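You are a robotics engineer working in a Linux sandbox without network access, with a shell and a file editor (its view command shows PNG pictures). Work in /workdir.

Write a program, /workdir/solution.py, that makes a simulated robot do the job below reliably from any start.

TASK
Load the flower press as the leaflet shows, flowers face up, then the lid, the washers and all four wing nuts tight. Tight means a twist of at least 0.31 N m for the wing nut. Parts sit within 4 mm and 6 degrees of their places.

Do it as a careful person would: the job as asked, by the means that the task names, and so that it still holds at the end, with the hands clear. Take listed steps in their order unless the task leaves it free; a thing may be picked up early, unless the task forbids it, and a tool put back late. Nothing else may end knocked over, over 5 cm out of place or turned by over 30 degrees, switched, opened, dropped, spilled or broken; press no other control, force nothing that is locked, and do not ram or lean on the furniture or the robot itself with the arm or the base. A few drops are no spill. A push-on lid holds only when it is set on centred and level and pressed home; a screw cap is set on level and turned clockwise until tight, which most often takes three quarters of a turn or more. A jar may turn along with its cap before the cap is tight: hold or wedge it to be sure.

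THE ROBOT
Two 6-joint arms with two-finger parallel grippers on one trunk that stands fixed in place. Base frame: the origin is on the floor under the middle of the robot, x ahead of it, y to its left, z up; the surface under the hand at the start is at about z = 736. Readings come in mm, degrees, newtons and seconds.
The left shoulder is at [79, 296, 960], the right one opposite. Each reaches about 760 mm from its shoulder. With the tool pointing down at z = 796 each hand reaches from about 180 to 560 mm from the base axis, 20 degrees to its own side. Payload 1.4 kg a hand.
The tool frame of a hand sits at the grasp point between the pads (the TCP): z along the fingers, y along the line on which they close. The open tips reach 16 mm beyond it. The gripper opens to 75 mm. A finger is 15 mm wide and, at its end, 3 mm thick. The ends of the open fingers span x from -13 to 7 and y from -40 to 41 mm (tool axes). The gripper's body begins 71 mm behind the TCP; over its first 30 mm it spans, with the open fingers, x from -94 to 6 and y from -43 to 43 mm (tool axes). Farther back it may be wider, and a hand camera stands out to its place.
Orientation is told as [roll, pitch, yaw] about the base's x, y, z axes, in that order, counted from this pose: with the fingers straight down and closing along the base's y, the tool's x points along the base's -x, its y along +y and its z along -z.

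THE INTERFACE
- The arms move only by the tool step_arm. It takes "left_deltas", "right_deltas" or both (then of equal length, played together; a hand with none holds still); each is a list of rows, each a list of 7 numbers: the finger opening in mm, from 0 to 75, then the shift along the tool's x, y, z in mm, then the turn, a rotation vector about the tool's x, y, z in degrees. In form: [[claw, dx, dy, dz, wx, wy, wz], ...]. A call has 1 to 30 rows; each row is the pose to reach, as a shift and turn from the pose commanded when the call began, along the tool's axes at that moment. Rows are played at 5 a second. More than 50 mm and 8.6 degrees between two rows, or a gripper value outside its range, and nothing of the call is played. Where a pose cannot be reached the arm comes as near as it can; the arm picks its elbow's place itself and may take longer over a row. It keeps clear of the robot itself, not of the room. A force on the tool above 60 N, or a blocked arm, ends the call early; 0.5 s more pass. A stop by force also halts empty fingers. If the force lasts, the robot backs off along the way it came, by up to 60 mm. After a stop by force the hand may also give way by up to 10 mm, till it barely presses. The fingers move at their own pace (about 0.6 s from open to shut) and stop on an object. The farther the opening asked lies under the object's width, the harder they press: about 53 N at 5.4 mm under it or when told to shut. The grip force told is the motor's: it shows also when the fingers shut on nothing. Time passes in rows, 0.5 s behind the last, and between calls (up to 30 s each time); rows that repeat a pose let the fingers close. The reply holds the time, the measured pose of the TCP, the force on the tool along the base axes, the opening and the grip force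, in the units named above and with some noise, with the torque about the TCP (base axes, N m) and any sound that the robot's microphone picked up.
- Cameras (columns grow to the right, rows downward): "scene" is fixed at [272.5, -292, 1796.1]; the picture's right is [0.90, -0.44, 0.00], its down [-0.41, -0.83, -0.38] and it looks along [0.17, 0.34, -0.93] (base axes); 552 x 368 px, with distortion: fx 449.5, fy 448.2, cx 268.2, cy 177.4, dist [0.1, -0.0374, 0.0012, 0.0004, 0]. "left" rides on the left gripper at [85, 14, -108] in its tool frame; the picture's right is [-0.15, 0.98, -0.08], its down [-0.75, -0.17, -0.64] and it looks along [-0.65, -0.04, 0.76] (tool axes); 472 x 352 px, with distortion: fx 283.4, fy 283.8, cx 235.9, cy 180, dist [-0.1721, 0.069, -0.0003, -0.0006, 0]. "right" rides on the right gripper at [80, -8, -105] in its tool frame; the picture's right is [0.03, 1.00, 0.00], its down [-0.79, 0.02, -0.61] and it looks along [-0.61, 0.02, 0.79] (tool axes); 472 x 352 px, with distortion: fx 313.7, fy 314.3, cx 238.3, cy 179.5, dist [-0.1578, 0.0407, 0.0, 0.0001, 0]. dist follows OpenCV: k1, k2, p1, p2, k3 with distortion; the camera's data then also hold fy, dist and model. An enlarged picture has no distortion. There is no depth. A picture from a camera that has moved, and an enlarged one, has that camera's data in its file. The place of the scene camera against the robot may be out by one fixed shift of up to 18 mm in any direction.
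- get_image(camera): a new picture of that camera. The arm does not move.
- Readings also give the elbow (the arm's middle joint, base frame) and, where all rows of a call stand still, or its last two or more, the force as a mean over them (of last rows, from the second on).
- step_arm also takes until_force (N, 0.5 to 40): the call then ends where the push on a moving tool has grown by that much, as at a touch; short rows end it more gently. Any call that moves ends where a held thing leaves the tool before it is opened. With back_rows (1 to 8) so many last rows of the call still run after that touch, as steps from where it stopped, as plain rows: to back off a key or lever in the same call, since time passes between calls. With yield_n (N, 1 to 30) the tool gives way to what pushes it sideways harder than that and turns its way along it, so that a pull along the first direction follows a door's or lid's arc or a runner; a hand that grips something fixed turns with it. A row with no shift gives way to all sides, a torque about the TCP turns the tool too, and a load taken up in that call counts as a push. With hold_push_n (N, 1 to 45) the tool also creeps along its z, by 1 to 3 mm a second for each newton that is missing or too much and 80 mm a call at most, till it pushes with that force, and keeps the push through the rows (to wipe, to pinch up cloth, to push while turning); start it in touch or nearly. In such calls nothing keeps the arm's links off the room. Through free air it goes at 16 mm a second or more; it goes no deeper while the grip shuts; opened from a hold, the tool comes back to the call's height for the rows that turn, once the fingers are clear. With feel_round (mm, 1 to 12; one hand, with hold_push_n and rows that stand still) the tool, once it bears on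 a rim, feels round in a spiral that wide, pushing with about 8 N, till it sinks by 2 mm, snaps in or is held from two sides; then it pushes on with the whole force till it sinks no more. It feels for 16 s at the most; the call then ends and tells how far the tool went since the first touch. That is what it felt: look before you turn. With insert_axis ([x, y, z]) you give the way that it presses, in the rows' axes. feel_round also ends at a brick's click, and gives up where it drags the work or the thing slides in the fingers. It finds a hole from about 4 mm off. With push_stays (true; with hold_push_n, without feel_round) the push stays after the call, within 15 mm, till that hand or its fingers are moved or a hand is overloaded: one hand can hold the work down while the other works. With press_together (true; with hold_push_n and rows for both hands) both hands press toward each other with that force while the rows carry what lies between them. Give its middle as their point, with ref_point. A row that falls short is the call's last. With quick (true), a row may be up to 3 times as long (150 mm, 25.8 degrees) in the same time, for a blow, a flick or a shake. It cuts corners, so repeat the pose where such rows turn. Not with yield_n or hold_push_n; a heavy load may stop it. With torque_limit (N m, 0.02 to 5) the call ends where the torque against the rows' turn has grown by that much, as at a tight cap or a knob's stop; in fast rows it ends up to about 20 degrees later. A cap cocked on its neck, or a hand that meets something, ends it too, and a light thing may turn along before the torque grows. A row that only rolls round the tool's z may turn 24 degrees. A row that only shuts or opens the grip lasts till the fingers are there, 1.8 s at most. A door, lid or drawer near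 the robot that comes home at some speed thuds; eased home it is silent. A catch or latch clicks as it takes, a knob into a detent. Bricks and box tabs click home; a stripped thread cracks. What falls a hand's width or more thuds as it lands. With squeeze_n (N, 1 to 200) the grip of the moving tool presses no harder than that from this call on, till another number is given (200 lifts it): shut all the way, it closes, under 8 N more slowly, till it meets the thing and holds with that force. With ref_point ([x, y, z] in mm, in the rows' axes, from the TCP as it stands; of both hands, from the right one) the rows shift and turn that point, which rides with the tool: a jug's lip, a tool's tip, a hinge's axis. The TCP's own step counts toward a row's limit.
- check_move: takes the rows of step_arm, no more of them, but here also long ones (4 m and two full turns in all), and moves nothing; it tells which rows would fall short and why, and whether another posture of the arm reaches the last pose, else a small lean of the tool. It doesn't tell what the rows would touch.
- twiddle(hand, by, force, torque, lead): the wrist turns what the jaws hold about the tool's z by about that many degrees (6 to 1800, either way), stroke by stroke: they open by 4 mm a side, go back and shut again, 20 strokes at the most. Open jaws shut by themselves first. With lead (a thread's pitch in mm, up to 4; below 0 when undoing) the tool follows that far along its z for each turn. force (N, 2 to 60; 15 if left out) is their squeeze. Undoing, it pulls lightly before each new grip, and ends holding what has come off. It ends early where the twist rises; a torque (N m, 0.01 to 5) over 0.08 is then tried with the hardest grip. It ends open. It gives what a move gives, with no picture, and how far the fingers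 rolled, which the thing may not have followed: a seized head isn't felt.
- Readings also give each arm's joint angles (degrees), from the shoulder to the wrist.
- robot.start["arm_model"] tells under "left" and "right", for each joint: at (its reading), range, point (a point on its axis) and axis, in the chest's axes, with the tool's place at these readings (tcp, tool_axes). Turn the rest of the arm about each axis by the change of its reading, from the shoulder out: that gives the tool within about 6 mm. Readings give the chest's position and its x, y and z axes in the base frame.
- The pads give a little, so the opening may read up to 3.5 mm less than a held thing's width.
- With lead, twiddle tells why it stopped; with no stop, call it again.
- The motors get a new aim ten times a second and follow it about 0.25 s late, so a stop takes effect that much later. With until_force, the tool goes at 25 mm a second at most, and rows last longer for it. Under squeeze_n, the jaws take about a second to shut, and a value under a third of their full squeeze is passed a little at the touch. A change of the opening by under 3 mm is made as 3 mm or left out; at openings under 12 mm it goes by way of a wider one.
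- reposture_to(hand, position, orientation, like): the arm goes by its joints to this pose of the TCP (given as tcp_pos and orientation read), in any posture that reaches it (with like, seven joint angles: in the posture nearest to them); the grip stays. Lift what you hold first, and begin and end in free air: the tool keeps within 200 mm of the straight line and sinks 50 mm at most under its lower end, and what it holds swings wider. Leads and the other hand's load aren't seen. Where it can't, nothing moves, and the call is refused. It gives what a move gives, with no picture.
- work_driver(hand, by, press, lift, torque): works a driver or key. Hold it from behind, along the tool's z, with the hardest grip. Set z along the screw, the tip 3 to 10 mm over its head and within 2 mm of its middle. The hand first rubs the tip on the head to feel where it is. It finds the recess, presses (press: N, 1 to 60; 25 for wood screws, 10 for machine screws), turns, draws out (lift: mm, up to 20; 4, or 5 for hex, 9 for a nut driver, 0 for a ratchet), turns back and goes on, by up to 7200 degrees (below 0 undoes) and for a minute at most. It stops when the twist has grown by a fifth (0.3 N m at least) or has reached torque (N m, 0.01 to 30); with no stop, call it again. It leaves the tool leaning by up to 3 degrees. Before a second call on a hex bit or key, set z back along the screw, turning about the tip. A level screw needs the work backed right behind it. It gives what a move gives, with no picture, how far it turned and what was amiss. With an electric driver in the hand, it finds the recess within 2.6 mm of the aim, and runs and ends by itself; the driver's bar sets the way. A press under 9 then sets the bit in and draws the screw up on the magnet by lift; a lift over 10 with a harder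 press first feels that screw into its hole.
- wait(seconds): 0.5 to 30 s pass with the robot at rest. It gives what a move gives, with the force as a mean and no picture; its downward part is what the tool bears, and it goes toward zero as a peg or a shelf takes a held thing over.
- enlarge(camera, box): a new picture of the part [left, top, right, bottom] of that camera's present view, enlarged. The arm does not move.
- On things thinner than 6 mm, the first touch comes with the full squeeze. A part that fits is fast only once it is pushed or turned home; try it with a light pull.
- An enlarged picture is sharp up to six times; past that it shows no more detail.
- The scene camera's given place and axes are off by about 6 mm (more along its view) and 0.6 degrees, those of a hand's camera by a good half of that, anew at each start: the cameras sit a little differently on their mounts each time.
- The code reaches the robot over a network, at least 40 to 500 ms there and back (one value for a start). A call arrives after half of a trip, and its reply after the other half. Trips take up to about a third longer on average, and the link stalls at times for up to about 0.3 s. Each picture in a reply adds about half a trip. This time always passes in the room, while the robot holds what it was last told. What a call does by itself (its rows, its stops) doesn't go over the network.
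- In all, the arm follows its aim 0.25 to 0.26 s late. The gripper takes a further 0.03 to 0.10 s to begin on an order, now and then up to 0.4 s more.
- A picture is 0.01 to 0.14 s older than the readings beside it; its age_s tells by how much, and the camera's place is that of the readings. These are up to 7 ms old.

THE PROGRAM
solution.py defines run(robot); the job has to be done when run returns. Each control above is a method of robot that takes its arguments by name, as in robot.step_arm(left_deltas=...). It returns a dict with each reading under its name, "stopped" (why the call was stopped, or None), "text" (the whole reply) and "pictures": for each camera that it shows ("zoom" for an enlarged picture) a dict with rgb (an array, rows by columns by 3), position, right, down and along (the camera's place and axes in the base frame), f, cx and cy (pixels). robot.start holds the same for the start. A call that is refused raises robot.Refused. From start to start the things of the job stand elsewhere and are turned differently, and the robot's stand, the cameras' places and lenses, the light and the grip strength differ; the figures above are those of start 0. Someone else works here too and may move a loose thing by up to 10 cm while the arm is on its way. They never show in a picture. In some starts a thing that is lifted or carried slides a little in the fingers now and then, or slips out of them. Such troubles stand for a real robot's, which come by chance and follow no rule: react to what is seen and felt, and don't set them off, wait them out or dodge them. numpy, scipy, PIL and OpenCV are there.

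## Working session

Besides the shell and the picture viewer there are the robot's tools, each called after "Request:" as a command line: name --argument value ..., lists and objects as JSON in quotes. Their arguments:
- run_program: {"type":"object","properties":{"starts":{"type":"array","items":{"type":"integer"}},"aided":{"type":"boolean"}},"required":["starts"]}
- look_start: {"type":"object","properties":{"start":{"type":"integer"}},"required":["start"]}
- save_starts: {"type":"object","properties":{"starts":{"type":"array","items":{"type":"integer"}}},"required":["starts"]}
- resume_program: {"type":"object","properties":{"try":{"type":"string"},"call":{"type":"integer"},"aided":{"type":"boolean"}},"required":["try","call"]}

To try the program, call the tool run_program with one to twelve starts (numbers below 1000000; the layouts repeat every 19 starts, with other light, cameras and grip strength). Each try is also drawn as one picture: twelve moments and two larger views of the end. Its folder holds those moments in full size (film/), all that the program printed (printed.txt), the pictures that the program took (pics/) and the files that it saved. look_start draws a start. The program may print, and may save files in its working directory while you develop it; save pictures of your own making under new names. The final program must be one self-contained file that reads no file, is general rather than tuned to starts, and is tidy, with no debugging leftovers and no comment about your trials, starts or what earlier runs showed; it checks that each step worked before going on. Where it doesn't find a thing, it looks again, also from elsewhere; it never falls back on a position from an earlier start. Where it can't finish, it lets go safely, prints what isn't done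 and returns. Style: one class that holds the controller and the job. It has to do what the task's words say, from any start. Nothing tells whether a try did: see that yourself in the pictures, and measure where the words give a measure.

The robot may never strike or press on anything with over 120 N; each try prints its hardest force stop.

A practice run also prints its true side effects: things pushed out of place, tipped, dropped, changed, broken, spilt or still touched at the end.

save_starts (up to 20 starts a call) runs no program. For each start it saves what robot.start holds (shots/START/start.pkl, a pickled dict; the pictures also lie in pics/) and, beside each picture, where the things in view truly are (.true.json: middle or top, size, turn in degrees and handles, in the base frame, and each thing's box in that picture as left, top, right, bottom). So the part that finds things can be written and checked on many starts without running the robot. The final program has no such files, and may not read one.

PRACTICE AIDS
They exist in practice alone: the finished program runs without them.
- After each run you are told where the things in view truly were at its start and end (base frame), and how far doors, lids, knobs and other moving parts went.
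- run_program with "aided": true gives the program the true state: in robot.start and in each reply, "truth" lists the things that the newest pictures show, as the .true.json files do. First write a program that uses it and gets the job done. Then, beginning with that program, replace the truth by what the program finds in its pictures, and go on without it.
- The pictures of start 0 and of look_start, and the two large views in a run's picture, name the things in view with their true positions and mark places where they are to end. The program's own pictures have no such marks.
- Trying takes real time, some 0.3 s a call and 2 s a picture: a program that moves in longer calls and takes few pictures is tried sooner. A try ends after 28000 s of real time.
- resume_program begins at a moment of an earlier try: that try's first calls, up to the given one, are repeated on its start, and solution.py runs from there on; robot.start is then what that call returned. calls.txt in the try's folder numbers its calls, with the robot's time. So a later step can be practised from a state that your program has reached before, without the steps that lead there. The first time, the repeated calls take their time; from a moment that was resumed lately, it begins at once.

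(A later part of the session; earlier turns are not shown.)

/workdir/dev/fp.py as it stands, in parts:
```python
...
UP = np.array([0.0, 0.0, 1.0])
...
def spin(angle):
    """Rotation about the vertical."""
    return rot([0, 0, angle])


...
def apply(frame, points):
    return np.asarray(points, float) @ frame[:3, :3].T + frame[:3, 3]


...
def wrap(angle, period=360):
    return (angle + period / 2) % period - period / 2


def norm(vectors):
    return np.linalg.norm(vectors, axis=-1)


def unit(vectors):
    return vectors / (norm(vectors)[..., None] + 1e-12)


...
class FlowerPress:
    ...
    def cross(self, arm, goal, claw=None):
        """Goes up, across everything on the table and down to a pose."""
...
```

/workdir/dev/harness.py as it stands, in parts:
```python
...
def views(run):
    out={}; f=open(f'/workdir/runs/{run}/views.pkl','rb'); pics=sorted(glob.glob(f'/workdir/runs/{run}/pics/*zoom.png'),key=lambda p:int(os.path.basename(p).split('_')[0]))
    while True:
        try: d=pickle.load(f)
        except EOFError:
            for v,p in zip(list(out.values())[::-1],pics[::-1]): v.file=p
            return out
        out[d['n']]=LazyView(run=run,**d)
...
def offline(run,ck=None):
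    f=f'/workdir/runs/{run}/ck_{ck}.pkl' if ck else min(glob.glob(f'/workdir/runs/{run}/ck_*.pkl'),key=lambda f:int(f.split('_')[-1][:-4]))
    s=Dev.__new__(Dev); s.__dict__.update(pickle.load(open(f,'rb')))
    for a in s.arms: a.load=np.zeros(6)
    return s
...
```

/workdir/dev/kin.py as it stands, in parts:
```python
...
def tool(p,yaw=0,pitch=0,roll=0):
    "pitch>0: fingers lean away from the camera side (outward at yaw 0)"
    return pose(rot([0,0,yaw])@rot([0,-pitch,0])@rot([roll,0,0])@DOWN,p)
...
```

```bash
cd /workdir && cat > tmp/a8.py <<'E'
import sys; sys.path.insert(0,'/workdir/dev')
from harness import *
run=sys.argv[1]; V=views(run); last={}
for n,v in V.items():
    if n<int(sys.argv[2]) or n>int(sys.argv[3]) or not v.truth: continue
    lid=[t for t in v.truth if 'lid' in t['name']]
    if not lid: continue
    lid=lid[0]; out=[]
    for t in v.truth:
        if 'tray' in t['name']: continue
        if 'washer' in t['name'] or 'nut' in t['name']:
            p=spin(-lid['yaw'])@(np.array(t['centre'])-lid['centre'])
            out.append('%s%s%s z%d y%d t%d'%(t['name'][:2],'+-'[int(p[0]<0)],'+-'[int(p[1]<0)],t['centre'][2],wrap(t['yaw']-lid['yaw']),t['tilt']))
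    print(n,'lid',lid['centre'][2],lid['tilt'],' | '.join(sorted(out)))
E
python3 tmp/a8.py 029_start0 1700 2030 | cut -c1-230 | awk 'NR%2==0' | head -70; python3 - <<'E'
import sys; sys.path.insert(0,'/workdir/dev')
from harness import *
V=views('029_start0'); v=V[max(V)]
for t in v.truth: print(t)
E
```

```text
1705 lid 800.0 0 th++ z793 y-67 t0 | th+- z793 y119 t0 | th-+ z793 y82 t0 | th-- z793 y95 t0 | wi++ z804 y25 t0 | wi+- z804 y27 t0 | wi-+ z804 y-43 t0
1712 lid 800.0 0 th++ z793 y-67 t0 | th+- z793 y119 t0 | th-+ z793 y83 t0 | th-- z793 y95 t0 | wi++ z804 y25 t0 | wi+- z804 y28 t0 | wi-+ z804 y-43 t0
1716 lid 800.0 0 th++ z793 y-67 t0 | th+- z793 y119 t0 | th-+ z793 y83 t0 | th-- z793 y95 t0 | wi++ z804 y25 t0 | wi+- z804 y28 t0 | wi-+ z804 y-43 t0
1720 lid 800.0 0 th++ z793 y-67 t0 | th+- z793 y119 t0 | th-+ z793 y83 t0 | th-- z793 y95 t0 | wi++ z804 y25 t0 | wi+- z804 y28 t0 | wi-+ z804 y-43 t0
1725 lid 800.0 0 th++ z793 y-67 t0 | th+- z793 y119 t0 | th-+ z793 y83 t0 | th-- z793 y95 t0 | wi++ z804 y25 t0 | wi+- z804 y28 t0 | wi-+ z804 y-43 t0
1733 lid 800.0 0 th++ z793 y-67 t0 | th+- z794 y119 t0 | th-+ z793 y83 t0 | th-- z794 y95 t0 | wi++ z804 y25 t0 | wi+- z804 y28 t0 | wi-+ z804 y-43 t0
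1737 lid 800.0 0 th++ z794 y-67 t0 | th+- z794 y119 t0 | th-+ z794 y82 t0 | th-- z794 y95 t0 | wi++ z804 y25 t0 | wi+- z804 y27 t0 | wi-+ z805 y-43 t0
1743 lid 800.0 0 th++ z793 y-67 t0 | th+- z793 y119 t0 | th-+ z793 y83 t0 | th-- z793 y95 t0 | wi++ z804 y25 t0 | wi+- z804 y28 t0 | wi-+ z804 y-43 t0
1749 lid 800.0 0 th++ z794 y-67 t0 | th+- z793 y120 t0 | th-+ z793 y83 t0 | th-- z793 y95 t0 | wi++ z804 y25 t0 | wi+- z804 y28 t0 | wi-+ z804 y-43 t0
1754 lid 800.0 1 th++ z794 y-68 t0 | th+- z793 y119 t1 | th-+ z793 y82 t1 | th-- z793 y95 t0 | wi++ z804 y25 t0 | wi+- z804 y27 t0 | wi-+ z804 y-43 t0
1758 lid 800.0 1 th++ z794 y-67 t1 | th+- z793 y119 t1 | th-+ z794 y83 t1 | th-- z793 y95 t1 | wi++ z804 y25 t0 | wi+- z804 y28 t0 | wi-+ z805 y-43 t0
1766 lid 800.0 1 th++ z794 y-67 t0 | th+- z793 y120 t1 | th-+ z793 y83 t1 | th-- z793 y96 t0 | wi++ z804 y26 t0 | wi+- z804 y28 t0 | wi-+ z804 y-43 t0
1770 lid 800.0 1 th++ z794 y-67 t1 | th+- z793 y120 t1 | th-+ z793 y83 t1 | th-- z793 y96 t1 | wi++ z804 y26 t0 | wi+- z804 y28 t0 | wi-+ z804 y-43 t0
1775 lid 800.0 1 th++ z794 y-67 t1 | th+- z793 y120 t1 | th-+ z793 y83 t1 | th-- z793 y96 t1 | wi++ z804 y26 t0 | wi+- z804 y28 t0 | wi-+ z804 y-43 t0
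1780 lid 800.0 1 th++ z794 y-67 t1 | th+- z793 y120 t1 | th-+ z793 y83 t1 | th-- z793 y96 t1 | wi++ z804 y26 t0 | wi+- z804 y28 t0 | wi-+ z804 y-43 t0
1789 lid 800.0 1 th++ z794 y-68 t1 | th+- z793 y119 t1 | th-+ z793 y83 t1 | th-- z793 y95 t1 | wi++ z804 y25 t0 | wi+- z804 y28 t0 | wi-+ z804 y-43 t0
1795 lid 800.0 1 th++ z794 y-68 t1 | th+- z793 y120 t1 | th-+ z793 y83 t1 | th-- z793 y95 t1 | wi++ z804 y25 t0 | wi+- z804 y28 t0 | wi-+ z804 y-43 t0
1801 lid 800.0 1 th++ z794 y-67 t1 | th+- z793 y120 t1 | th-+ z794 y83 t1 | th-- z793 y95 t1 | wi++ z804 y26 t0 | wi+- z804 y28 t0 | wi-+ z804 y-87 t0
1805 lid 800.0 1 th++ z794 y-68 t1 | th+- z793 y120 t1 | th-+ z793 y83 t1 | th-- z793 y95 t0 | wi++ z804 y25 t0 | wi+- z804 y28 t0 | wi-+ z804 y-174 t0
1809 lid 800.0 0 th++ z794 y-67 t0 | th+- z793 y120 t0 | th-+ z793 y83 t0 | th-- z793 y95 t0 | wi++ z804 y26 t0 | wi+- z804 y28 t0 | wi-+ z804 y109 t0
1814 lid 800.0 0 th++ z794 y-67 t0 | th+- z793 y120 t0 | th-+ z793 y83 t0 | th-- z793 y95 t0 | wi++ z804 y26 t0 | wi+- z804 y28 t0 | wi-+ z804 y109 t0
1823 lid 800.0 0 th++ z793 y-68 t0 | th+- z793 y119 t0 | th-+ z793 y83 t0 | th-- z793 y95 t0 | wi++ z804 y25 t0 | wi+- z804 y27 t0 | wi-+ z804 y30 t0
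1827 lid 800.0 1 th++ z794 y-68 t1 | th+- z793 y119 t1 | th-+ z794 y83 t1 | th-- z793 y95 t1 | wi++ z805 y25 t1 | wi+- z804 y28 t1 | wi-+ z804 y-43 t1
1834 lid 800.0 0 th++ z793 y-67 t0 | th+- z793 y120 t0 | th-+ z793 y84 t0 | th-- z793 y96 t0 | wi++ z804 y26 t0 | wi+- z804 y28 t0 | wi-+ z803 y-62 t0
1838 lid 800.0 0 th++ z793 y-67 t0 | th+- z793 y120 t0 | th-+ z793 y84 t0 | th-- z793 y96 t0 | wi++ z804 y26 t0 | wi+- z804 y28 t0 | wi-+ z803 y-62 t0
1845 lid 800.0 0 th++ z793 y-67 t0 | th+- z793 y120 t0 | th-+ z793 y83 t0 | th-- z793 y95 t0 | wi++ z804 y25 t0 | wi+- z804 y28 t0 | wi-+ z803 y-89 t0
1850 lid 799.0 0 th++ z793 y-67 t0 | th+- z793 y120 t0 | th-+ z793 y83 t0 | th-- z793 y95 t0 | wi++ z804 y25 t0 | wi+- z804 y28 t0 | wi-+ z803 y-134 t0
1855 lid 800.0 0 th++ z793 y-67 t0 | th+- z793 y120 t0 | th-+ z793 y84 t0 | th-- z793 y95 t0 | wi++ z804 y25 t0 | wi+- z804 y28 t0 | wi-+ z803 y-147 t0
1860 lid 799.0 0 th++ z793 y-67 t0 | th+- z793 y120 t0 | th-+ z793 y83 t0 | th-- z793 y95 t0 | wi++ z804 y25 t0 | wi+- z804 y28 t0 | wi-+ z803 y-147 t0
1863 lid 799.0 0 th++ z793 y-67 t0 | th+- z793 y120 t0 | th-+ z793 y83 t0 | th-- z793 y95 t0 | wi++ z804 y25 t0 | wi+- z804 y28 t0 | wi-+ z803 y-147 t0
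1869 lid 799.0 0 th++ z793 y-67 t0 | th+- z793 y120 t0 | th-+ z793 y83 t0 | th-- z793 y95 t0 | wi++ z804 y25 t0 | wi+- z804 y28 t0 | wi-+ z803 y-147 t0
1879 lid 799.0 0 th++ z793 y-67 t0 | th+- z793 y120 t0 | th-+ z793 y84 t0 | th-- z793 y95 t0 | wi++ z804 y25 t0 | wi+- z804 y28 t0 | wi-+ z803 y-147 t0
1887 lid 799.0 0 th++ z793 y-67 t0 | th+- z793 y120 t0 | th-+ z793 y83 t0 | th-- z793 y95 t0 | wi++ z804 y25 t0 | wi+- z804 y28 t0 | wi-+ z803 y-147 t0
1892 lid 799.0 0 th++ z793 y-67 t0 | th+- z793 y120 t0 | th-+ z793 y83 t0 | th-- z793 y95 t0 | wi++ z804 y25 t0 | wi+- z804 y28 t0 | wi-+ z803 y-147 t0
1900 lid 800.0 0 th++ z793 y-67 t0 | th+- z793 y120 t0 | th-+ z793 y83 t0 | th-- z793 y95 t0 | wi++ z804 y-65 t0 | wi+- z804 y28 t0 | wi-+ z803 y-147 t0
1904 lid 800.0 0 th++ z793 y-67 t0 | th+- z793 y120 t0 | th-+ z793 y83 t0 | th-- z793 y95 t0 | wi++ z804 y-153 t0 | wi+- z804 y28 t0 | wi-+ z803 y-147 t0
1911 lid 799.0 0 th++ z793 y-67 t0 | th+- z793 y120 t0 | th-+ z793 y84 t0 | th-- z793 y95 t0 | wi++ z804 y-179 t0 | wi+- z804 y28 t0 | wi-+ z803 y-147 t0
1919 lid 801.0 2 th++ z793 y-67 t2 | th+- z795 y120 t2 | th-+ z793 y83 t2 | th-- z795 y95 t2 | wi++ z804 y164 t2 | wi+- z806 y28 t2 | wi-+ z803 y-148 t2
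1927 lid 799.0 0 th++ z793 y-67 t0 | th+- z793 y120 t0 | th-+ z793 y83 t0 | th-- z793 y95 t0 | wi++ z804 y164 t0 | wi+- z804 y28 t0 | wi-+ z803 y-147 t0
1931 lid 799.0 0 th++ z793 y-67 t0 | th+- z793 y120 t0 | th-+ z793 y83 t0 | th-- z793 y95 t0 | wi++ z804 y164 t0 | wi+- z804 y28 t0 | wi-+ z803 y-147 t0
1936 lid 799.0 0 th++ z793 y-67 t0 | th+- z793 y120 t0 | th-+ z793 y83 t0 | th-- z793 y95 t0 | wi++ z804 y164 t0 | wi+- z804 y28 t0 | wi-+ z803 y-147 t0
1940 lid 799.0 0 th++ z793 y-67 t0 | th+- z793 y120 t0 | th-+ z793 y83 t0 | th-- z793 y95 t0 | wi++ z804 y164 t0 | wi+- z804 y28 t0 | wi-+ z803 y-147 t0
1948 lid 799.0 0 th++ z793 y-66 t0 | th+- z793 y120 t0 | th-+ z793 y83 t0 | th-- z793 y95 t0 | wi++ z804 y164 t0 | wi+- z804 y28 t0 | wi-+ z803 y-147 t0
1954 lid 799.0 0 th++ z793 y-66 t0 | th+- z793 y120 t0 | th-+ z793 y83 t0 | th-- z793 y95 t0 | wi++ z804 y164 t0 | wi+- z804 y28 t0 | wi-+ z803 y-147 t0
1959 lid 799.0 0 th++ z793 y-66 t0 | th+- z793 y120 t0 | th-+ z793 y84 t0 | th-- z793 y95 t0 | wi++ z804 y164 t0 | wi+- z804 y-16 t0 | wi-+ z803 y-147 t0
1963 lid 800.0 0 th++ z793 y-67 t0 | th+- z793 y119 t0 | th-+ z793 y83 t0 | th-- z793 y95 t0 | wi++ z804 y164 t0 | wi+- z804 y-103 t0 | wi-+ z803 y-147 t0
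1967 lid 800.0 0 th++ z793 y-66 t0 | th+- z794 y120 t0 | th-+ z793 y83 t0 | th-- z793 y95 t0 | wi++ z804 y164 t0 | wi+- z804 y-168 t0 | wi-+ z803 y-147 t0
1973 lid 799.0 0 th++ z793 y-66 t0 | th+- z793 y120 t0 | th-+ z793 y83 t0 | th-- z793 y95 t0 | wi++ z804 y164 t0 | wi+- z804 y-168 t0 | wi-+ z803 y-147 t0
1979 lid 800.0 0 th++ z793 y-67 t0 | th+- z793 y119 t0 | th-+ z793 y83 t0 | th-- z793 y95 t0 | wi++ z804 y164 t0 | wi+- z804 y109 t0 | wi-+ z803 y-147 t0
1983 lid 800.0 1 th++ z793 y-67 t1 | th+- z794 y119 t1 | th-+ z793 y83 t1 | th-- z794 y95 t1 | wi++ z804 y164 t1 | wi+- z804 y48 t1 | wi-+ z803 y-147 t1
1990 lid 799.0 0 th++ z793 y-67 t0 | th+- z793 y120 t0 | th-+ z793 y83 t0 | th-- z793 y95 t0 | wi++ z804 y164 t0 | wi+- z803 y30 t0 | wi-+ z803 y-146 t0
1994 lid 799.0 0 th++ z793 y-67 t0 | th+- z793 y120 t0 | th-+ z793 y83 t0 | th-- z793 y95 t0 | wi++ z804 y164 t0 | wi+- z803 y30 t0 | wi-+ z803 y-146 t0
2002 lid 799.0 0 th++ z793 y-67 t0 | th+- z793 y120 t0 | th-+ z793 y83 t0 | th-- z793 y95 t0 | wi++ z804 y164 t0 | wi+- z803 y10 t0 | wi-+ z803 y-146 t0
2006 lid 800.0 0 th++ z793 y-67 t0 | th+- z793 y120 t0 | th-+ z793 y84 t0 | th-- z793 y96 t1 | wi++ z804 y164 t1 | wi+- z804 y-34 t0 | wi-+ z803 y-146 t1
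2011 lid 799.0 0 th++ z793 y-67 t0 | th+- z793 y120 t0 | th-+ z793 y83 t0 | th-- z793 y95 t0 | wi++ z804 y164 t0 | wi+- z803 y-60 t0 | wi-+ z803 y-146 t0
2018 lid 799.0 0 th++ z793 y-67 t0 | th+- z793 y120 t0 | th-+ z793 y84 t0 | th-- z793 y95 t0 | wi++ z804 y164 t0 | wi+- z803 y-60 t0 | wi-+ z803 y-146 t0
2021 lid 799.0 0 th++ z793 y-67 t0 | th+- z793 y120 t0 | th-+ z793 y84 t0 | th-- z793 y95 t0 | wi++ z804 y164 t0 | wi+- z803 y-60 t0 | wi-+ z803 y-146 t0
{'name': 'flower press base', 'centre': [326.0, 2.0, 772.0], 'size': [159.0, 95.0, 73.0], 'yaw': 82.0, 'tilt': 0, 'foot_top_z': [736.0, 809.0]}
{'name': 'spacer card', 'centre': [325.0, 0.0, 781.0], 'size': [119.0, 50.0, 4.0], 'yaw': 81.0, 'tilt': 0, 'foot_top_z': [779.0, 783.0]}
{'name': 'daisy blotter', 'centre': [326.0, 1.0, 761.0], 'size': [119.0, 50.0, 4.0], 'yaw': -98.0, 'tilt': 0, 'foot_top_z': [759.0, 763.0]}
{'name': 'spacer card', 'centre': [326.0, 1.0, 757.0], 'size': [119.0, 50.0, 4.0], 'yaw': -98.0, 'tilt': 0, 'foot_top_z': [755.0, 759.0]}
{'name': 'pansy blotter', 'centre': [326.0, 1.0, 769.0], 'size': [119.0, 50.0, 4.0], 'yaw': -99.0, 'tilt': 0, 'foot_top_z': [767.0, 771.0]}
{'name': 'spacer card', 'centre': [326.0, 1.0, 773.0], 'size': [119.0, 50.0, 4.0], 'yaw': -98.0, 'tilt': 0, 'foot_top_z': [771.0, 775.0]}
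{'name': 'fern blotter', 'centre': [326.0, 1.0, 777.0], 'size': [119.0, 50.0, 4.0], 'yaw': -99.0, 'tilt': 0, 'foot_top_z': [775.0, 779.0]}
{'name': 'spacer card', 'centre': [325.0, 1.0, 765.0], 'size': [119.0, 50.0, 4.0], 'yaw': 81.0, 'tilt': 0, 'foot_top_z': [763.0, 767.0]}
{'name': 'flower press lid', 'centre': [325.0, 1.0, 799.0], 'size': [159.0, 95.0, 34.0], 'yaw': -97.0, 'tilt': 0, 'foot_top_z': [782.0, 816.0]}
{'name': 'thick washer', 'centre': [291.0, -46.0, 793.0], 'size': [18.0, 18.0, 3.0], 'yaw': 23.0, 'tilt': 0, 'foot_top_z': [791.0, 794.0]}
{'name': 'thick washer', 'centre': [361.0, 48.0, 793.0], 'size': [18.0, 18.0, 3.0], 'yaw': -13.0, 'tilt': 0, 'foot_top_z': [791.0, 794.0]}
{'name': 'thick washer', 'centre': [348.0, -54.0, 793.0], 'size': [18.0, 18.0, 3.0], 'yaw': -164.0, 'tilt': 0, 'foot_top_z': [791.0, 795.0]}
{'name': 'thick washer', 'centre': [304.0, 56.0, 793.0], 'size': [18.0, 18.0, 3.0], 'yaw': -2.0, 'tilt': 0, 'foot_top_z': [791.0, 794.0]}
{'name': 'wing nut', 'centre': [347.0, -53.0, 804.0], 'size': [32.0, 15.0, 18.0], 'yaw': 67.0, 'tilt': 0, 'foot_top_z': [795.0, 813.0]}
{'name': 'wing nut', 'centre': [361.0, 49.0, 803.0], 'size': [32.0, 15.0, 18.0], 'yaw': 117.0, 'tilt': 0, 'foot_top_z': [794.0, 812.0]}
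{'name': 'wing nut', 'centre': [290.0, -46.0, 803.0], 'size': [32.0, 15.0, 18.0], 'yaw': -157.0, 'tilt': 0, 'foot_top_z': [794.0, 812.0]}
```

```bash
cd /workdir && grep -n "^CK" runs/029_start13/log.txt | head -14; awk '/^CK/{n++} n==9' runs/029_start13/log.txt | cut -c1-170 | head -60; cat tmp/a7.py; ls tmp/*.py
```

```text
9:CK STEP calibrate 92 t=153 real=263
24:CK STEP get_to_know 176 t=308 real=441
66:CK STEP arrange 332 t=595 real=782
94:CK spacer 390 t=669 real=929
119:CK daisy 444 t=740 real=1038
144:CK spacer 500 t=813 real=1172
171:CK pansy 558 t=885 real=1305
206:CK spacer 626 t=966 real=1462
233:CK fern 690 t=1045 real=1598
272:CK spacer 768 t=1134 real=1749
277:CK STEP load_cards 797 t=1187 real=1808
301:CK lid 854 t=1261 real=1916
337:CK washer 945 t=1395 real=2062
361:CK washer 987 t=1452 real=2137
CK fern 690 t=1045 real=1598
grasp card [545.66 401.87 754.2 ] ('left', [(0, 0, -0.4), 0, -13, 5, 0], 68, '7.7')
   spot card 0.78 0.91 [546.2  395.39 754.92] 80 0
   settled [-0.56  0.07 -0.12 -0.25  0.05 -0.09] [-11.76  63.48  55.12  58.72  97.87  69.52]
   settled [ 0.05  0.02  0.06 -0.25  0.05 -0.05] [-11.76  63.48  55.12  58.72  97.87  69.52]
  seized 45.8 [-0.15  0.03  0.31  0.22  0.07  0.  ]
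   held 0.93 1 [-0.19 -0.04  0.32 -0.01  0.01  0.01] 45.8
   held 0.96 1 [-0.12  0.1   0.16  0.17 -0.21 -0.1 ] 45.8
   bring 70.6 True [ 0.36 -0.13  0.15 -0.35 -0.53  0.01] 712
   held 0.96 1 [-0.    0.01 -0.03  0.06  0.07  0.05] 45.8
   off [ 0.91  0.2  -0.12 -0.44 -0.54 -0.05]
   bring 70.6 True [ 0.06  0.19 -0.05 -0.52 -0.35  0.04] 722
   held 0.96 1 [ 0.05  0.01 -0.06  0.01 -0.01  0.01] 45.8
   off [-0.06  0.73 -0.39 -0.52 -0.36 -0.05]
   bring 67.1 True [ 0.54 -0.44  0.1  -0.71 -0.42 -0.06] 729
   bring 59.6 True [-0.41  0.88 -1.15 -0.21 -0.28 -0.11] 731
   held 0.95 1 [-0.01  0.    0.05 -0.08 -0.11 -0.06] 45.8
  gate -7.8 -9.0 [ 0.02 -0.72 20.52  0.28  0.1   0.24] [-2.1   2.3  -0.7  -0.01 -0.01  0.  ] 734
   bring 44.8 True [ 0.03  0.27 -0.51 -0.04 -0.51  0.03] 736
   held 0.94 1 [-0.04 -0.02  0.05 -0.01  0.03 -0.02] 45.8
   off [ 0.26  0.72 -0.4  -0.06 -0.49  0.16]
   bring 44.8 True [ 0.38 -0.15 -0.45 -0.28 -0.47 -0.12] 740
   held 0.93 1 [ 1.11  0.   -0.16 -0.08 -0.18  0.04] 45.8
   off [-0.56 -1.47 -0.61 -0.08 -0.51 -0.18]
   bring 44.8 True [-0.14  0.37 -0.57  0.08 -0.36  0.06] 744
   held 0.95 1 [-1.1  -0.01  0.2   0.01  0.13 -0.12] 45.8
   off [ 1.38  2.34 -0.43 -0.04 -0.3   0.16]
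   bring 44.8 True [ 0.36  0.23 -0.43 -0.43 -0.16  0.1 ] 749
   held 0.92 1 [ 0.98 -0.01 -0.05  0.04 -0.03  0.19] 45.8
   off [-2.16 -2.38 -0.57 -0.42 -0.19 -0.16]
   bring 44.8 True [ 0.03  0.25  0.05 -0.38 -0.15 -0.13] 755
   held 0.95 1 [-0.99  0.02  0.03 -0.03  0.04 -0.17] 45.8
   off [ 2.74  3.43 -0.22 -0.4  -0.12  0.16]
   bring 44.6 True [ 0.05  0.29 -0.53 -0.47 -0.18 -0.07] 759
   bring 44.6 True [ 0.05  0.29 -0.53 -0.47 -0.18 -0.07] 759
   held 0.90 1 [ 1.01  0.01 -0.08 -0.01 -0.26  0.05] 45.8
  gate 2.5 1.8 [ 4.36 -0.37  5.01  0.41 -0.02  0.46] [-1.9   1.6  -0.9  -0.01 -0.02 -0.03] 762
   support 0.93
  sits True [ 1.96  1.75  0.68  1.81 -1.18  0.39]
import sys,re; sys.path.insert(0,'/workdir/dev')
from harness import *
for run in sorted(glob.glob('runs/02[89]_start*')):
    run=run[5:]; txt=open(f'runs/{run}/log.txt').read(); V=views(run); out=[]
    for m in re.finditer(r'sits True \[(.*?)\]\nCK (?:spacer|daisy|fern|pansy|lid) (\d+)',txt):
        n=int(m[2]); v=V[n-1]; off=np.array(m[1].split(),float)
        B=[t for t in v.truth+V[n-2].truth if 'base' in t['name']][0]
        C=max([t for t in v.truth if any(k in t['name'] for k in('spacer','blotter','lid')) and norm(np.array(t['centre'][:2])-B['centre'][:2])<20],key=lambda t:t['centre'][2])
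        R=spin(B['yaw']); d=R.T@(np.array(C['centre'])-B['centre']); o=R.T@off[:3]; w=R.T@off[3:]
        out.append('%4.1f/%4.1f z%4.1f p%4.1f t%d'%(d[0],o[0],o[2],w[1],C['tilt']))
    print(run[-7:],' |'.join(out[3:]))
tmp/a.py
tmp/a1.py
tmp/a2.py
tmp/a3.py
tmp/a4.py
tmp/a5.py
tmp/a6.py
tmp/a7.py
tmp/a8.py
tmp/b.py
tmp/c.py
tmp/cal.py
tmp/d.py
tmp/data.py
tmp/e.py
tmp/e1.py
tmp/e2.py
tmp/e3.py
tmp/e4.py
tmp/ev.py
tmp/fit1.py
tmp/fit2.py
tmp/fit3.py
tmp/mont.py
tmp/mont2.py
tmp/plot.py
tmp/pv.py
tmp/reach.py
tmp/sfm.py
tmp/shape.py
tmp/shape2.py
tmp/shape3.py
tmp/sheet.py
tmp/t.py
tmp/t1.py
tmp/t2.py
tmp/t3.py
tmp/t4.py
tmp/t5.py
tmp/t6.py
tmp/tr.py
tmp/tw.py
tmp/w1.py
tmp/w2.py
tmp/w3.py
tmp/w4.py
```

```bash
cd /workdir && cat > tmp/a9.py <<'E'
import sys; sys.path.insert(0,'/workdir/dev')
from harness import *
run=sys.argv[1]; V=views(run)
for n,v in V.items():
    if n<int(sys.argv[2]) or n>int(sys.argv[3]) or not v.truth: continue
    B=[t for t in v.truth if 'base' in t['name']]
    if not B: continue
    B=B[0]
    C=max([t for t in v.truth if any(k in t['name'] for k in('spacer','blotter')) and norm(np.array(t['centre'][:2])-B['centre'][:2])<20],key=lambda t:t['centre'][2])
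    print(n,B['centre'],B['yaw'],C['centre'],C['yaw'],C['tilt'],v.tool[:3,3],v.angles)
E
python3 tmp/a9.py 029_start13 710 768 | awk 'NR%3==0'; python3 tmp/a9.py 029_start13 764 768
```

```text
715 [324.0, 38.0, 772.0] 54.0 [323.0, 38.0, 811.0] -126.0 1 [327.7   48.36 826.52] [ 48.64  29.83 101.4   47.14  86.78 -76.35]
725 [324.0, 38.0, 772.0] 54.0 [324.0, 38.0, 811.0] -126.0 1 [328.5   48.33 826.49] [ 48.64  29.9  101.33  47.09  86.97 -76.44]
734 [324.0, 38.0, 772.0] 54.0 [324.0, 38.0, 801.0] -126.0 0 [328.82  48.28 816.21] [ 48.57  30.8  102.52  44.71  86.83 -76.44]
739 [324.0, 38.0, 772.0] 54.0 [324.0, 38.0, 786.0] -126.0 1 [328.31  48.39 800.89] [ 48.57  32.55 103.7   41.92  86.62 -76.72]
743 [324.0, 38.0, 772.0] 54.0 [324.0, 39.0, 786.0] -126.0 1 [328.14  49.24 800.99] [ 48.57  32.55 103.7   42.05  86.79 -76.44]
747 [324.0, 38.0, 772.0] 54.0 [322.0, 36.0, 786.0] -126.0 0 [327.71  47.41 800.94] [ 48.81  32.55 103.7   41.83  86.79 -76.44]
752 [324.0, 38.0, 772.0] 54.0 [325.0, 40.0, 786.0] -126.0 1 [328.67  49.42 801.04] [ 48.66  32.57 103.7   42.01  87.16 -76.54]
758 [324.0, 38.0, 772.0] 54.0 [321.0, 35.0, 786.0] -126.0 1 [326.47  46.79 800.42] [ 49.18  32.66 103.7   41.81  87.16 -76.05]
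762 [324.0, 38.0, 772.0] 54.0 [326.0, 41.0, 786.0] -126.0 1 [329.13  49.94 800.5 ] [ 48.55  32.66 103.7   41.94  87.16 -76.45]
766 [324.0, 38.0, 772.0] 54.0 [326.0, 41.0, 782.0] -126.0 2 [328.92  51.69 855.8 ] [ 48.24  27.25  98.13  53.52  87.16 -76.63]
767 [324.0, 38.0, 772.0] 54.0 [326.0, 41.0, 782.0] -126.0 2 [328.92  51.69 855.8 ] [ 48.24  27.25  98.13  53.52  87.16 -76.63]
```

```bash
cd /workdir && head -3 runs/029_start13/calls.txt | cut -c1-300; cat > tmp/a10.py <<'E'
import sys; sys.path.insert(0,'/workdir/dev')
from harness import *
for run in sorted(glob.glob('runs/02[89]_start*')):
    run=run[5:]; V=views(run); s=offline(run)
    for arm in s.arms:
        prev=None; sgn=0; rev=[]; same=[]
        for n,v in V.items():
            if v.name!=arm.name or not v.truth: continue
            T=[t for t in v.truth if 'tray' not in t['name'] and 'base' not in t['name'] and norm(np.array(t['centre'])-apply(v.tool,[0,0,14]))<22]
            if len(T)!=1 or not(v.opening<50): prev=None; sgn=0; continue
            c=np.array(T[0]['centre'])
            if prev is not None:
                pv,pc=prev; dq=v.angles[0]-pv.angles[0]
                m=apply(v.tool,[0,0,14])-apply(pv.tool,[0,0,14])
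                if norm(m)<20 and abs(dq)>0.04 and sgn:
                    t=unit(np.cross(UP,c-arm.shoulder))*arm.sign[0]; r=norm((c-arm.shoulder)[:2])
                    e=np.degrees((c-pc-m)@t/r)*np.sign(dq)
                    (rev if np.sign(dq)!=sgn else same).append(e)
                if abs(dq)>0.04: sgn=np.sign(dq)
            prev=v,c
        if rev or same: print(run,arm.name,'rev',np.array(rev).round(2),'same %d %.2f'%(len(same),np.mean(same) if same else 0))
E
python3 tmp/a10.py
```

```text
1 0.8 s reposture_to
2 2.8 s step_arm
3 3.7 s reposture_to
028_start0 left rev [0.13 0.12] same 4 0.02
028_start1 left rev [0.04 0.06 0.06] same 4 0.01
028_start1 right rev [0.24 0.27 0.16 0.16 0.17 0.11] same 3 0.05
028_start2 right rev [0.08 0.21] same 4 -0.04
028_start3 left rev [-0.02 -0.09] same 5 0.03
028_start3 right rev [-0.13  0.14 -0.7   0.05 -0.02] same 15 -0.03
028_start4 right rev [0.12 0.19 0.06] same 7 0.01
028_start5 left rev [0.16] same 5 0.02
028_start5 right rev [0.08 0.03 0.27 0.22] same 4 -0.07
028_start6 left rev [ 0.07  0.15 -0.07  0.2 ] same 9 0.06
028_start6 right rev [ 0.27  0.19  0.34  0.49  0.28 -0.01  0.1  -0.05 -0.03  0.38 -0.16  0.36  0.18 -0.67 -0.62] same 22 -0.04
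028_start8 left rev [ 0.05  0.25  0.26  0.12  0.01 -0.06] same 9 0.01
028_start8 right rev [0.13 0.12 0.21 0.06] same 7 -0.04
029_start0 left rev [ 0.06 -0.03  0.03  0.19  0.  ] same 24 -0.03
029_start0 right rev [-0.05  0.11 -0.22 -0.04 -0.49 -0.07] same 20 -0.02
029_start10 left rev [0.16] same 1 0.05
029_start10 right rev [0.17 0.15] same 7 0.01
029_start11 left rev [ 0.09  0.13 -0.02  0.14  0.36  0.12  0.18 -0.2  -0.14  0.39  0.04  0.01] same 9 -0.10
029_start11 right rev [-0.27  0.02 -0.18] same 26 -0.07
029_start12 left rev [ 0.12  0.17  0.15 -0.03 -0.04 -0.28  0.  ] same 4 0.10
029_start12 right rev [-0.38 -0.26  0.31] same 11 0.06
029_start13 left rev [ 0.1  -0.02 -0.01 -0.08  0.13  0.04 -0.02 -0.43] same 2 -0.02
029_start13 right rev [ 0.09 -0.14 -0.1  -0.05  0.33] same 6 -0.07
029_start14 left rev [ 0.06 -0.1   0.08 -0.    0.25  0.24  0.16] same 8 -0.05
029_start14 right rev [-0.02 -0.13 -0.15 -0.07  0.11  0.1   0.16  0.06 -0.03 -0.18  0.01] same 10 0.02
029_start15 left rev [] same 1 -0.02
029_start16 left rev [ 0.03 -0.01 -0.03  0.18  0.04] same 7 -0.00
029_start16 right rev [-0.02  0.2   0.1 ] same 18 -0.01
029_start17 left rev [] same 5 0.07
029_start17 right rev [] same 1 -0.23
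029_start18 left rev [-0.05  0.02  0.1   0.05  0.22] same 0 0.00
029_start18 right rev [ 0.02  0.16  0.13 -0.31  0.35] same 5 0.01
029_start7 right rev [0.24 0.15 0.23 0.16 0.15] same 10 -0.00
029_start9 left rev [-0.11  0.1   0.56  0.1   0.06 -0.1  -0.17  0.02  0.02 -0.23 -0.28  0.42  0.12  0.22] same 30 -0.00
029_start9 right rev [ 0.16  0.06  0.11 -0.21 -0.22 -0.12  0.05] same 15 -0.08
```

```bash
cd /workdir && cat src/40_calibrate.py; cat dev/mock.py tmp/t2.py
```

```text
    # ------------------------------------------------------------------ calibration

    # x, distance from the middle, height of the tool, yaw inward, pitch, roll
    TOUR = [(230, 300, 200, 0, -12, 0), (290, 230, 190, 25, -12, 0), (320, 170, 170, 55, -12, 8),
            (280, 120, 150, 90, -5, -10), (310, 70, 150, 115, -15, 10), (290, 10, 130, 135, 0, -8),
            (320, 110, 100, 85, -15, -12), (260, 30, 110, 55, 5, 15), (220, 130, 90, 15, -20, -10),
            (280, 100, 140, -20, -15, 12), (290, 170, 100, -55, 0, -12), (260, 220, 150, -80, -20, 10),
            (330, 260, 120, -100, -10, -12), (260, 330, 90, -50, -25, 0), (250, 310, 110, 0, -5, 15),
            (320, 350, 100, 50, -15, -15), (430, 330, 130, 85, -5, 12), (380, 220, 170, 100, 0, 0)]
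    FINGER_MARK = np.array([6.6, 1.4, 12.2])
    MAP_CORNER = np.array([110.0, -520.0])
    MAP_SHAPE = (520, 1160)

    def calibrate(self):
        """Finds the arms' true geometry, the cameras' mounts and the table's height.

        Both hands photograph the table from many postures; its grain has to agree in all pictures.
        """
        views, marks = [], []
        for arm in self.arms:
            self.anchor(arm)
            self.park(arm)
        for arm in self.arms:
            for number, (x, y, height, yaw, pitch, roll) in enumerate(self.TOUR):
                place = [x, y * arm.side, self.table + height]
                self.swing(arm, self.aimed(place, -yaw * arm.side, pitch, roll * arm.side), claw=75)
                views.append(self.look(arm))
                if number in (6, 8, 11):
                    for side in (-1, 1):
                        mark = (self.FINGER_MARK + [0, self.opening(arm) / 2, 0]) * [1, side, 1]
                        view = self.look(arm, apply(self.hand(arm), self.around(mark, 16)))
                        marks.append((view, mark))
            self.park(arm)
        self.fit_arms(views, marks)
        self.learn_table_tone(views + [self.look()])

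    def learn_table_tone(self, views):
        """Notes the colour in which each camera shows the bare table."""
        spots = np.array(list(product(range(180, 340, 8), range(-380, 500, 8), [self.table])))
        for name in self.lenses:
            tones = np.vstack([self.sample(self.tone(view), self.project(view, spots[self.in_sight(view, spots)]))
                               for view in views if view.name == name])
            tones = tones[(tones[:, 2] > 4.5) & (tones[:, 2] < 5.4)]
            if len(tones):
                self.table_tone[name] = np.median(tones, axis=0)

    def find_fingertip(self, view, mark):
        """Direction in the camera's axes to the end of a dark finger before a light ground."""
        grey = blur(view.rgb.astype(np.float32).mean(2), 1.0)
        level = cv2.threshold(grey.astype(np.uint8), 0, 1, cv2.THRESH_OTSU)[0]
        along = unit(np.diff(self.project(view, apply(view.tool, [mark, mark + [1, 0, 0.5]])), axis=0))[0]
        scale = view.f / 150
        for _ in range(2):
            labels = ndimage.label(grey < level)[0]
            if not labels[-1].any():
                return None
            finger = np.argwhere(labels == np.bincount(labels[-1])[1:].argmax() + 1)[:, ::-1]
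            end = finger[finger @ along > (finger @ along).max() - scale].mean(0)
            patch = cv2.getRectSubPix(grey, (int(10 * scale),) * 2, tuple(end))
            dark, light = np.percentile(patch, [8, 70])
            level = (dark + light) / 2
        if light < dark + 25 or norm(end - self.project(view, apply(view.tool, mark))) > 14 * scale:
            return None
        return (end - view.centre) / view.f

    def grain(self, view, coarse):
        """The table's grain and paint specks as seen from above, and where the table shows."""
        plane = pose(None, [*self.MAP_CORNER, self.table])
        flat = self.rectify(view, plane, self.MAP_SHAPE, 1.0).astype(np.float32)
        rows, columns = np.ogrid[:flat.shape[0], :flat.shape[1]]
        under = view.frame[:2, 3] - self.MAP_CORNER
        tone = np.log(flat + 10)
        light, warmth = tone.mean(2), blur(tone[..., 0] - tone[..., 2], 1.5)
        bare = (np.hypot(rows - under[0], columns - under[1]) < 360) & (flat[..., 2] < 250) & (light > 4.2)
        likely = bare & (light > 4.8) & (warmth > -0.05)
        if likely.sum() < 500:
            return np.zeros_like(flat, np.float16), np.zeros_like(bare)
        bare &= np.abs(warmth - np.median(warmth[likely])) < 0.22
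        bare &= (np.abs(blur(light, 1) - blur(light, 3)) < 0.06) & (light > np.median(light[likely]) - 0.7)
        bare = cv2.erode(bare.astype(np.float32), np.ones((9, 9)))

        def band(image, fine, broad):
            sharp, soft = (blur(image * bare, sigma) / (blur(bare, sigma) + 1e-4) for sigma in (fine, broad))
            return (sharp - soft) * bare

        layers = [np.clip(band(light, *((1.2, 3.5) if coarse else (0.7, 2.5))), -0.03, 0.03),
                  2.0 * band(tone[..., 0] - tone[..., 1], 1.2 + coarse, 5 + 3 * coarse),
                  1.5 * band(tone[..., 2] - tone[..., 1], 1.2 + coarse, 5 + 3 * coarse)]
        return np.dstack(layers).astype(np.float16), bare > 0

    def match_grain(self, views, reach):
        """Pairs of rays from two pictures to the same spot of the table, with their weights."""
        half = 26 if reach > 15 else 20
        grains = [self.grain(view, reach > 15) for view in views]
        wide = half + reach
        pairs = []
        for row, column in product(*(range(wide, size - wide, 28) for size in self.MAP_SHAPE)):
            def cut(image, size):
                return image[row - size:row + size, column - size:column + size].astype(np.float32)

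            spot = np.r_[self.MAP_CORNER + [row, column], self.table]
            seen = [k for k, (_, bare) in enumerate(grains) if cut(bare, half).mean() > 0.75]
            nearest = min(seen, key=lambda k: norm(views[k].frame[:3, 3] - spot), default=None)
            for place, second in enumerate(seen):
                for first in {nearest, seen[place // 2], seen[place - 1]} - {second}:
                    found = self.best_shift(cut(grains[second][0], wide), cut(grains[first][0], half))
                    if found:
                        ends = [(first, spot), (second, spot + np.r_[found[0], 0])]
                        pairs.append((first, second, *(apply(inverse(views[k].frame), end) for k, end in ends),
                                      found[1]))
        return [np.array(column) for column in zip(*pairs)]

    @staticmethod
    def best_shift(image, patch):
        """Where a patch lies from an image's middle, and how sharply, as a weight matrix."""
        score = cv2.matchTemplate(image, patch, cv2.TM_CCORR_NORMED)
        peak = np.array(np.unravel_index(score.argmax(), score.shape))
        if score.max() < 0.5 or peak.min() == 0 or peak.max() == len(score) - 1:
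            return None
        top = score[peak[0] - 1:peak[0] + 2, peak[1] - 1:peak[1] + 2].astype(float)
        skew = (top[0, 0] + top[2, 2] - top[0, 2] - top[2, 0]) / 4
        bend = -np.array([[top[:, 1] @ [1, -2, 1], skew], [skew, top[1] @ [1, -2, 1]]])
        sharpness, axes = np.linalg.eigh(bend)
        if sharpness[0] < 1e-3:
            return None
        rest = np.linalg.solve(bend, [top[2, 1] - top[0, 1], top[1, 2] - top[1, 0]]) / 2
        weight = np.sqrt(np.minimum(sharpness ** 1.5 * 60 / (1.02 - top[1, 1]), 60))
        return np.clip(rest, -1.5, 1.5) + peak - len(score) // 2, (axes * weight).T

    def fit_arms(self, views, marks):
        """Bundle adjustment of both arms' errors, with the grain matched ever more closely."""
        tips = [(view.name, mark, self.find_fingertip(view, mark)) for view, mark in marks]
        tips = [tip for tip in tips if tip[2] is not None]
        per_arm = [1.2, 0.8, 0.8, 2, 2, 2.5] + [1.5] * 3 + [0.5, 1] + [5, 5, 7] + [0.6] * 3
        spread = np.r_[per_arm, per_arm, 10, np.tile([0.07, 0.04, 0.04, 0.06, 0.05, 0.05], len(views))]
        errors = np.zeros(len(spread))
        guess = self.table
        for reach in (0, 28, 20, 8, 3):
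            pairs = self.match_grain(views, reach) if reach else []
            for step in range(10):
                slope = self.place_views(views, errors, guess)
                normal, pull = np.diag(spread ** -2), errors / spread ** 2
                for rows, miss in self.tip_misses(tips, len(errors), max(3.0, 60 / 2 ** step)):
                    normal, pull = normal + rows.T @ rows, pull + rows.T @ miss
                if pairs:
                    rows, miss = self.grain_misses(views, pairs, max(1.5, 2 * reach / 1.7 ** step))
                    normal, pull = normal + slope.T @ (rows.T @ rows @ slope), pull + slope.T @ (rows.T @ miss)
                errors -= np.linalg.solve(normal, pull)
            self.place_views(views, errors, guess)
            if pairs: print(reach, len(pairs[0]), np.percentile(np.abs(miss), [50, 90]), self.table)  # DEV
        print(errors[:17], errors[17:34], len(tips), np.sqrt(np.diag(np.linalg.inv(normal)))[17:35], sep='\n')  # DEV

    def place_views(self, views, errors, guess):
        """Applies the arms' errors; returns how they move each camera and the table."""
        self.table = guess + errors[34]
        slope = np.zeros((6 * len(views) + 1, len(errors)))
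        slope[-1, 34] = 1
        for arm, first in zip(self.arms, (0, 17)):
            own = errors[first:first + 17]
            base = arm.shoulder - 60 * UP
            arm.offset = own[:6].copy()
            arm.foot = pose(rot([*own[9:11], 0]), base + own[6:9]) @ pose(None, -base)
            arm.mount = arm.told_mount @ pose(rot(own[14:]), own[11:14])
            for k, view in enumerate(views):
                if view.name == arm.name:
                    rows, loose = slope[6 * k:6 * k + 6], slice(35 + 6 * k, 41 + 6 * k)
                    tool, axes, points = self.chain(arm, view.angles + arm.offset + errors[loose])
                    view.tool = arm.foot @ tool
                    view.frame = view.tool @ arm.mount
                    rows[:, loose] = self.jacobian(axes, points, view.frame[:3, 3])
                    rows[:, first:first + 17] = np.c_[
                        rows[:, loose], np.eye(6, 3), self.jacobian(np.eye(2, 3), base, view.frame[:3, 3]),
                        np.kron(np.eye(2), view.frame[:3, :3])]
        return slope

    def tip_misses(self, tips, count, limit):
        """How far each fingertip is seen from where the camera's mount puts it, with slopes."""
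        for name, mark, seen in tips:
            first = 11 if name == "left" else 28
            point = apply(inverse(getattr(self, name).mount), mark)
            miss = (point[:2] - seen * point[2]) / 0.25
            rows = np.zeros((2, count))
            rows[:, first:first + 6] = np.c_[np.eye(2), -seen] @ np.c_[
                -np.eye(3), -np.radians(np.cross(np.eye(3), point)).T] / 0.25
            weight = (1 + miss @ miss / limit ** 2) ** -0.5
            yield rows * weight, miss * weight

    def grain_misses(self, views, pairs, limit):
        """How far apart the paired rays meet the table, with slopes by camera pose and table height."""
        frames = np.array([view.frame for view in views])
        heights = frames[:, 2, 3] - self.table
        sums = heights[pairs[0]] + heights[pairs[1]]
        misses, slopes = 0, []
        for index, ray, sign in ((pairs[0], pairs[2], 1), (pairs[1], pairs[3], -1)):
            ray = np.einsum("nij,nj->ni", frames[index, :3, :3], ray)
            ray *= -heights[index, None] / ray[:, 2:]
            slide = np.concatenate([np.broadcast_to(np.eye(2), (len(ray), 2, 2)),
                                    -ray[:, :2, None] / ray[:, 2:, None]], 2)
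            swing = np.radians(np.stack([np.cross(axis, ray) for axis in np.eye(3)], 2))
            slopes.append(sign * pairs[4] @ np.concatenate([slide, slide @ swing], 2))
            misses = misses + sign * np.einsum("nij,nj->ni", pairs[4], frames[index, :2, 3] + ray[:, :2])
        slopes = np.concatenate(slopes, 2)
        slopes[..., [2, 8]] -= (misses / sums[:, None])[..., None]
        slopes = np.concatenate([slopes, -slopes[..., 2:3] - slopes[..., 8:9]], 2)
        weight = (1 + (misses ** 2).sum(1, keepdims=True) / limit ** 2) ** -0.5
        columns = np.c_[6 * pairs[0][:, None] + np.arange(6), 6 * pairs[1][:, None] + np.arange(6),
                        np.full(len(misses), 6 * len(views))]
        rows = sparse.csr_matrix(((slopes * weight[..., None]).ravel(), np.repeat(columns, 2, 0).ravel(),
                                  13 * np.arange(2 * len(misses) + 1)))
        return rows, (misses * weight).ravel()
from harness import *
class Mock:
    class Refused(Exception): pass
    def __init__(m,s): m.s=s; m.aim={a.name:a.aim for a in s.arms}; m.q={a.name:a.q.copy() for a in s.arms}; m.t=s.now['time_s']; m.claw={a.name:a.claw for a in s.arms}; m.rows=0; m.trace=[]
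    def reply(m):
        s=m.s; r=dict(s.now); r['stopped']=None; r['text']=''; r['time_s']=m.t; r.pop('truth',None)
        for a in s.arms:
            q=m.q[a.name]; T=s.chain(a,q)[0]; j=np.zeros(7); j[JOINTS]=q
            r[a.name+'_joint angles']=j.round(1).tolist(); r[a.name+'_tcp_pos']=T[:3,3].round(1).tolist()
            r[a.name+'_orientation']=Rotation.from_matrix(T[:3,:3]@DOWN).as_euler('xyz',degrees=True).round(1).tolist()
            r[a.name+'_opening']=m.width(a); r[a.name+'_ft_torque']=[0,0,m.twist(a)]
        return r
    def width(m,a): return m.claw[a.name]
    def twist(m,a): return 0.05
    def moved(m,a,T0,T1): pass
    def step_arm(m,quick=False,**k):
        s=m.s
        for a in s.arms:
            rows=k.get(a.name+'_deltas')
            if not rows: continue
            assert 1<=len(rows)<=30
            R=np.array(rows); assert np.isfinite(R).all(); D=np.diff(np.vstack([np.zeros(7),R]),axis=0)
            base=m.aim[a.name]
            for r in rows:
                new=base@pose(rot(r[4:]),r[1:4]); g=gap(new,m.aim[a.name]); f=3 if quick else 1
                assert norm(g[:3])<=50*f and norm(g[3:])<=8.6*f,(g,quick)
                m.aim[a.name]=new; m.claw[a.name]=r[0]
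                qa=s.joints_for(a,new)[0]; q=m.q[a.name]; w,mid=s.friction(a,q)
                q1=np.clip(q,qa-mid-w,qa-mid+w); m.q[a.name]=q1
                H=lambda q:a.foot@s.chain(a,q+s.sag(a,q)+a.offset)[0]
                m.moved(a,H(q),H(q1)); m.trace.append((s.n,a.name,H(q1),m.width(a),q1))
            n=len(rows)
        m.t+=0.2*n+0.5+0.3; m.rows+=n
        return m.reply()
    def wait(m,seconds): m.t+=seconds; return m.reply()
    def reposture_to(m,hand,**k):
        a=getattr(m.s,hand); m.aim[hand]=m.s.chain(a,m.q[hand])[0]; return m.reply()
import sys; sys.path.insert(0,'/workdir/dev')
from mock import *
s=offline(sys.argv[1],int(sys.argv[2])); Dev.budget=1e9
for t in s.fitted+s.things: t.rests=[(0,0)]
Z={id(n):62.0 for n in s.on_press('nut')}
class M(Mock):
    def nut(m,a):
        T=s.hand(a); p=apply(T,(0,0,16))
        for n in s.on_press('nut'):
            c=apply(s.press.frame,n.seat[:3,3])
            if norm((c-p)[:2])<6 and p[2]<c[2]+9 and m.claw[a.name]<10: return n
    def width(m,a): return 12.4 if m.nut(a) else m.claw[a.name]
    def twist(m,a):
        n=m.nut(a)
        if not n: return 0.05
        z=Z[id(n)]; return 0.06+max(0,59.65-z)*0.486+max(0,58.7-z)*360*0.03
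    def moved(m,a,T0,T1):
        n=m.nut(a)
        if n: Z[id(n)]+=gap(T1,T0)[5]/360
s.robot=M(s)
s.look=lambda *a,**k:None; s.see_press=lambda v:True; s.mark=lambda n:print('MARK',n,s.n,s.now['time_s'])
def see_nut(arm,nut):
    nut.seat[2,3]=Z[id(nut)]*s.scale; nut.frame=s.press.frame@nut.seat; print('see',Z[id(nut)]); return True
s.see_nut=see_nut
site=s.press_site(*s.FOR_TURNING)
if abs(wrap(bearing(site[:,0])-bearing(s.press.frame[:,0])))>90: site=site@pose(spin(180))
s.press.frame=site; print(site[:3,3],bearing(site[:,0]))
s.fasten(); s.withdraw()
# clearances
tr=s.robot.trace; last={}
worst=[]
for n,name,T,c,q in tr:
    last[name]=(T,c)
    if len(last)==2:
        (A,ca),(B,cb)=last['left'],last['right']
        pa,pb=apply(A,s.hand_points(ca)),apply(B,s.hand_points(cb))
        d=norm(pa[:,None]-pb[None]).min()
        worst.append((d,n))
print('hands',sorted(worst)[:3])
cl=[(s.distance(s.press,apply(T,s.hand_points(c))),n,name) for n,name,T,c,q in tr]
print('press',sorted(cl)[:5], sorted(set((round(c[0]),c[1],c[2]) for c in cl if c[0]<1))[:20])
```

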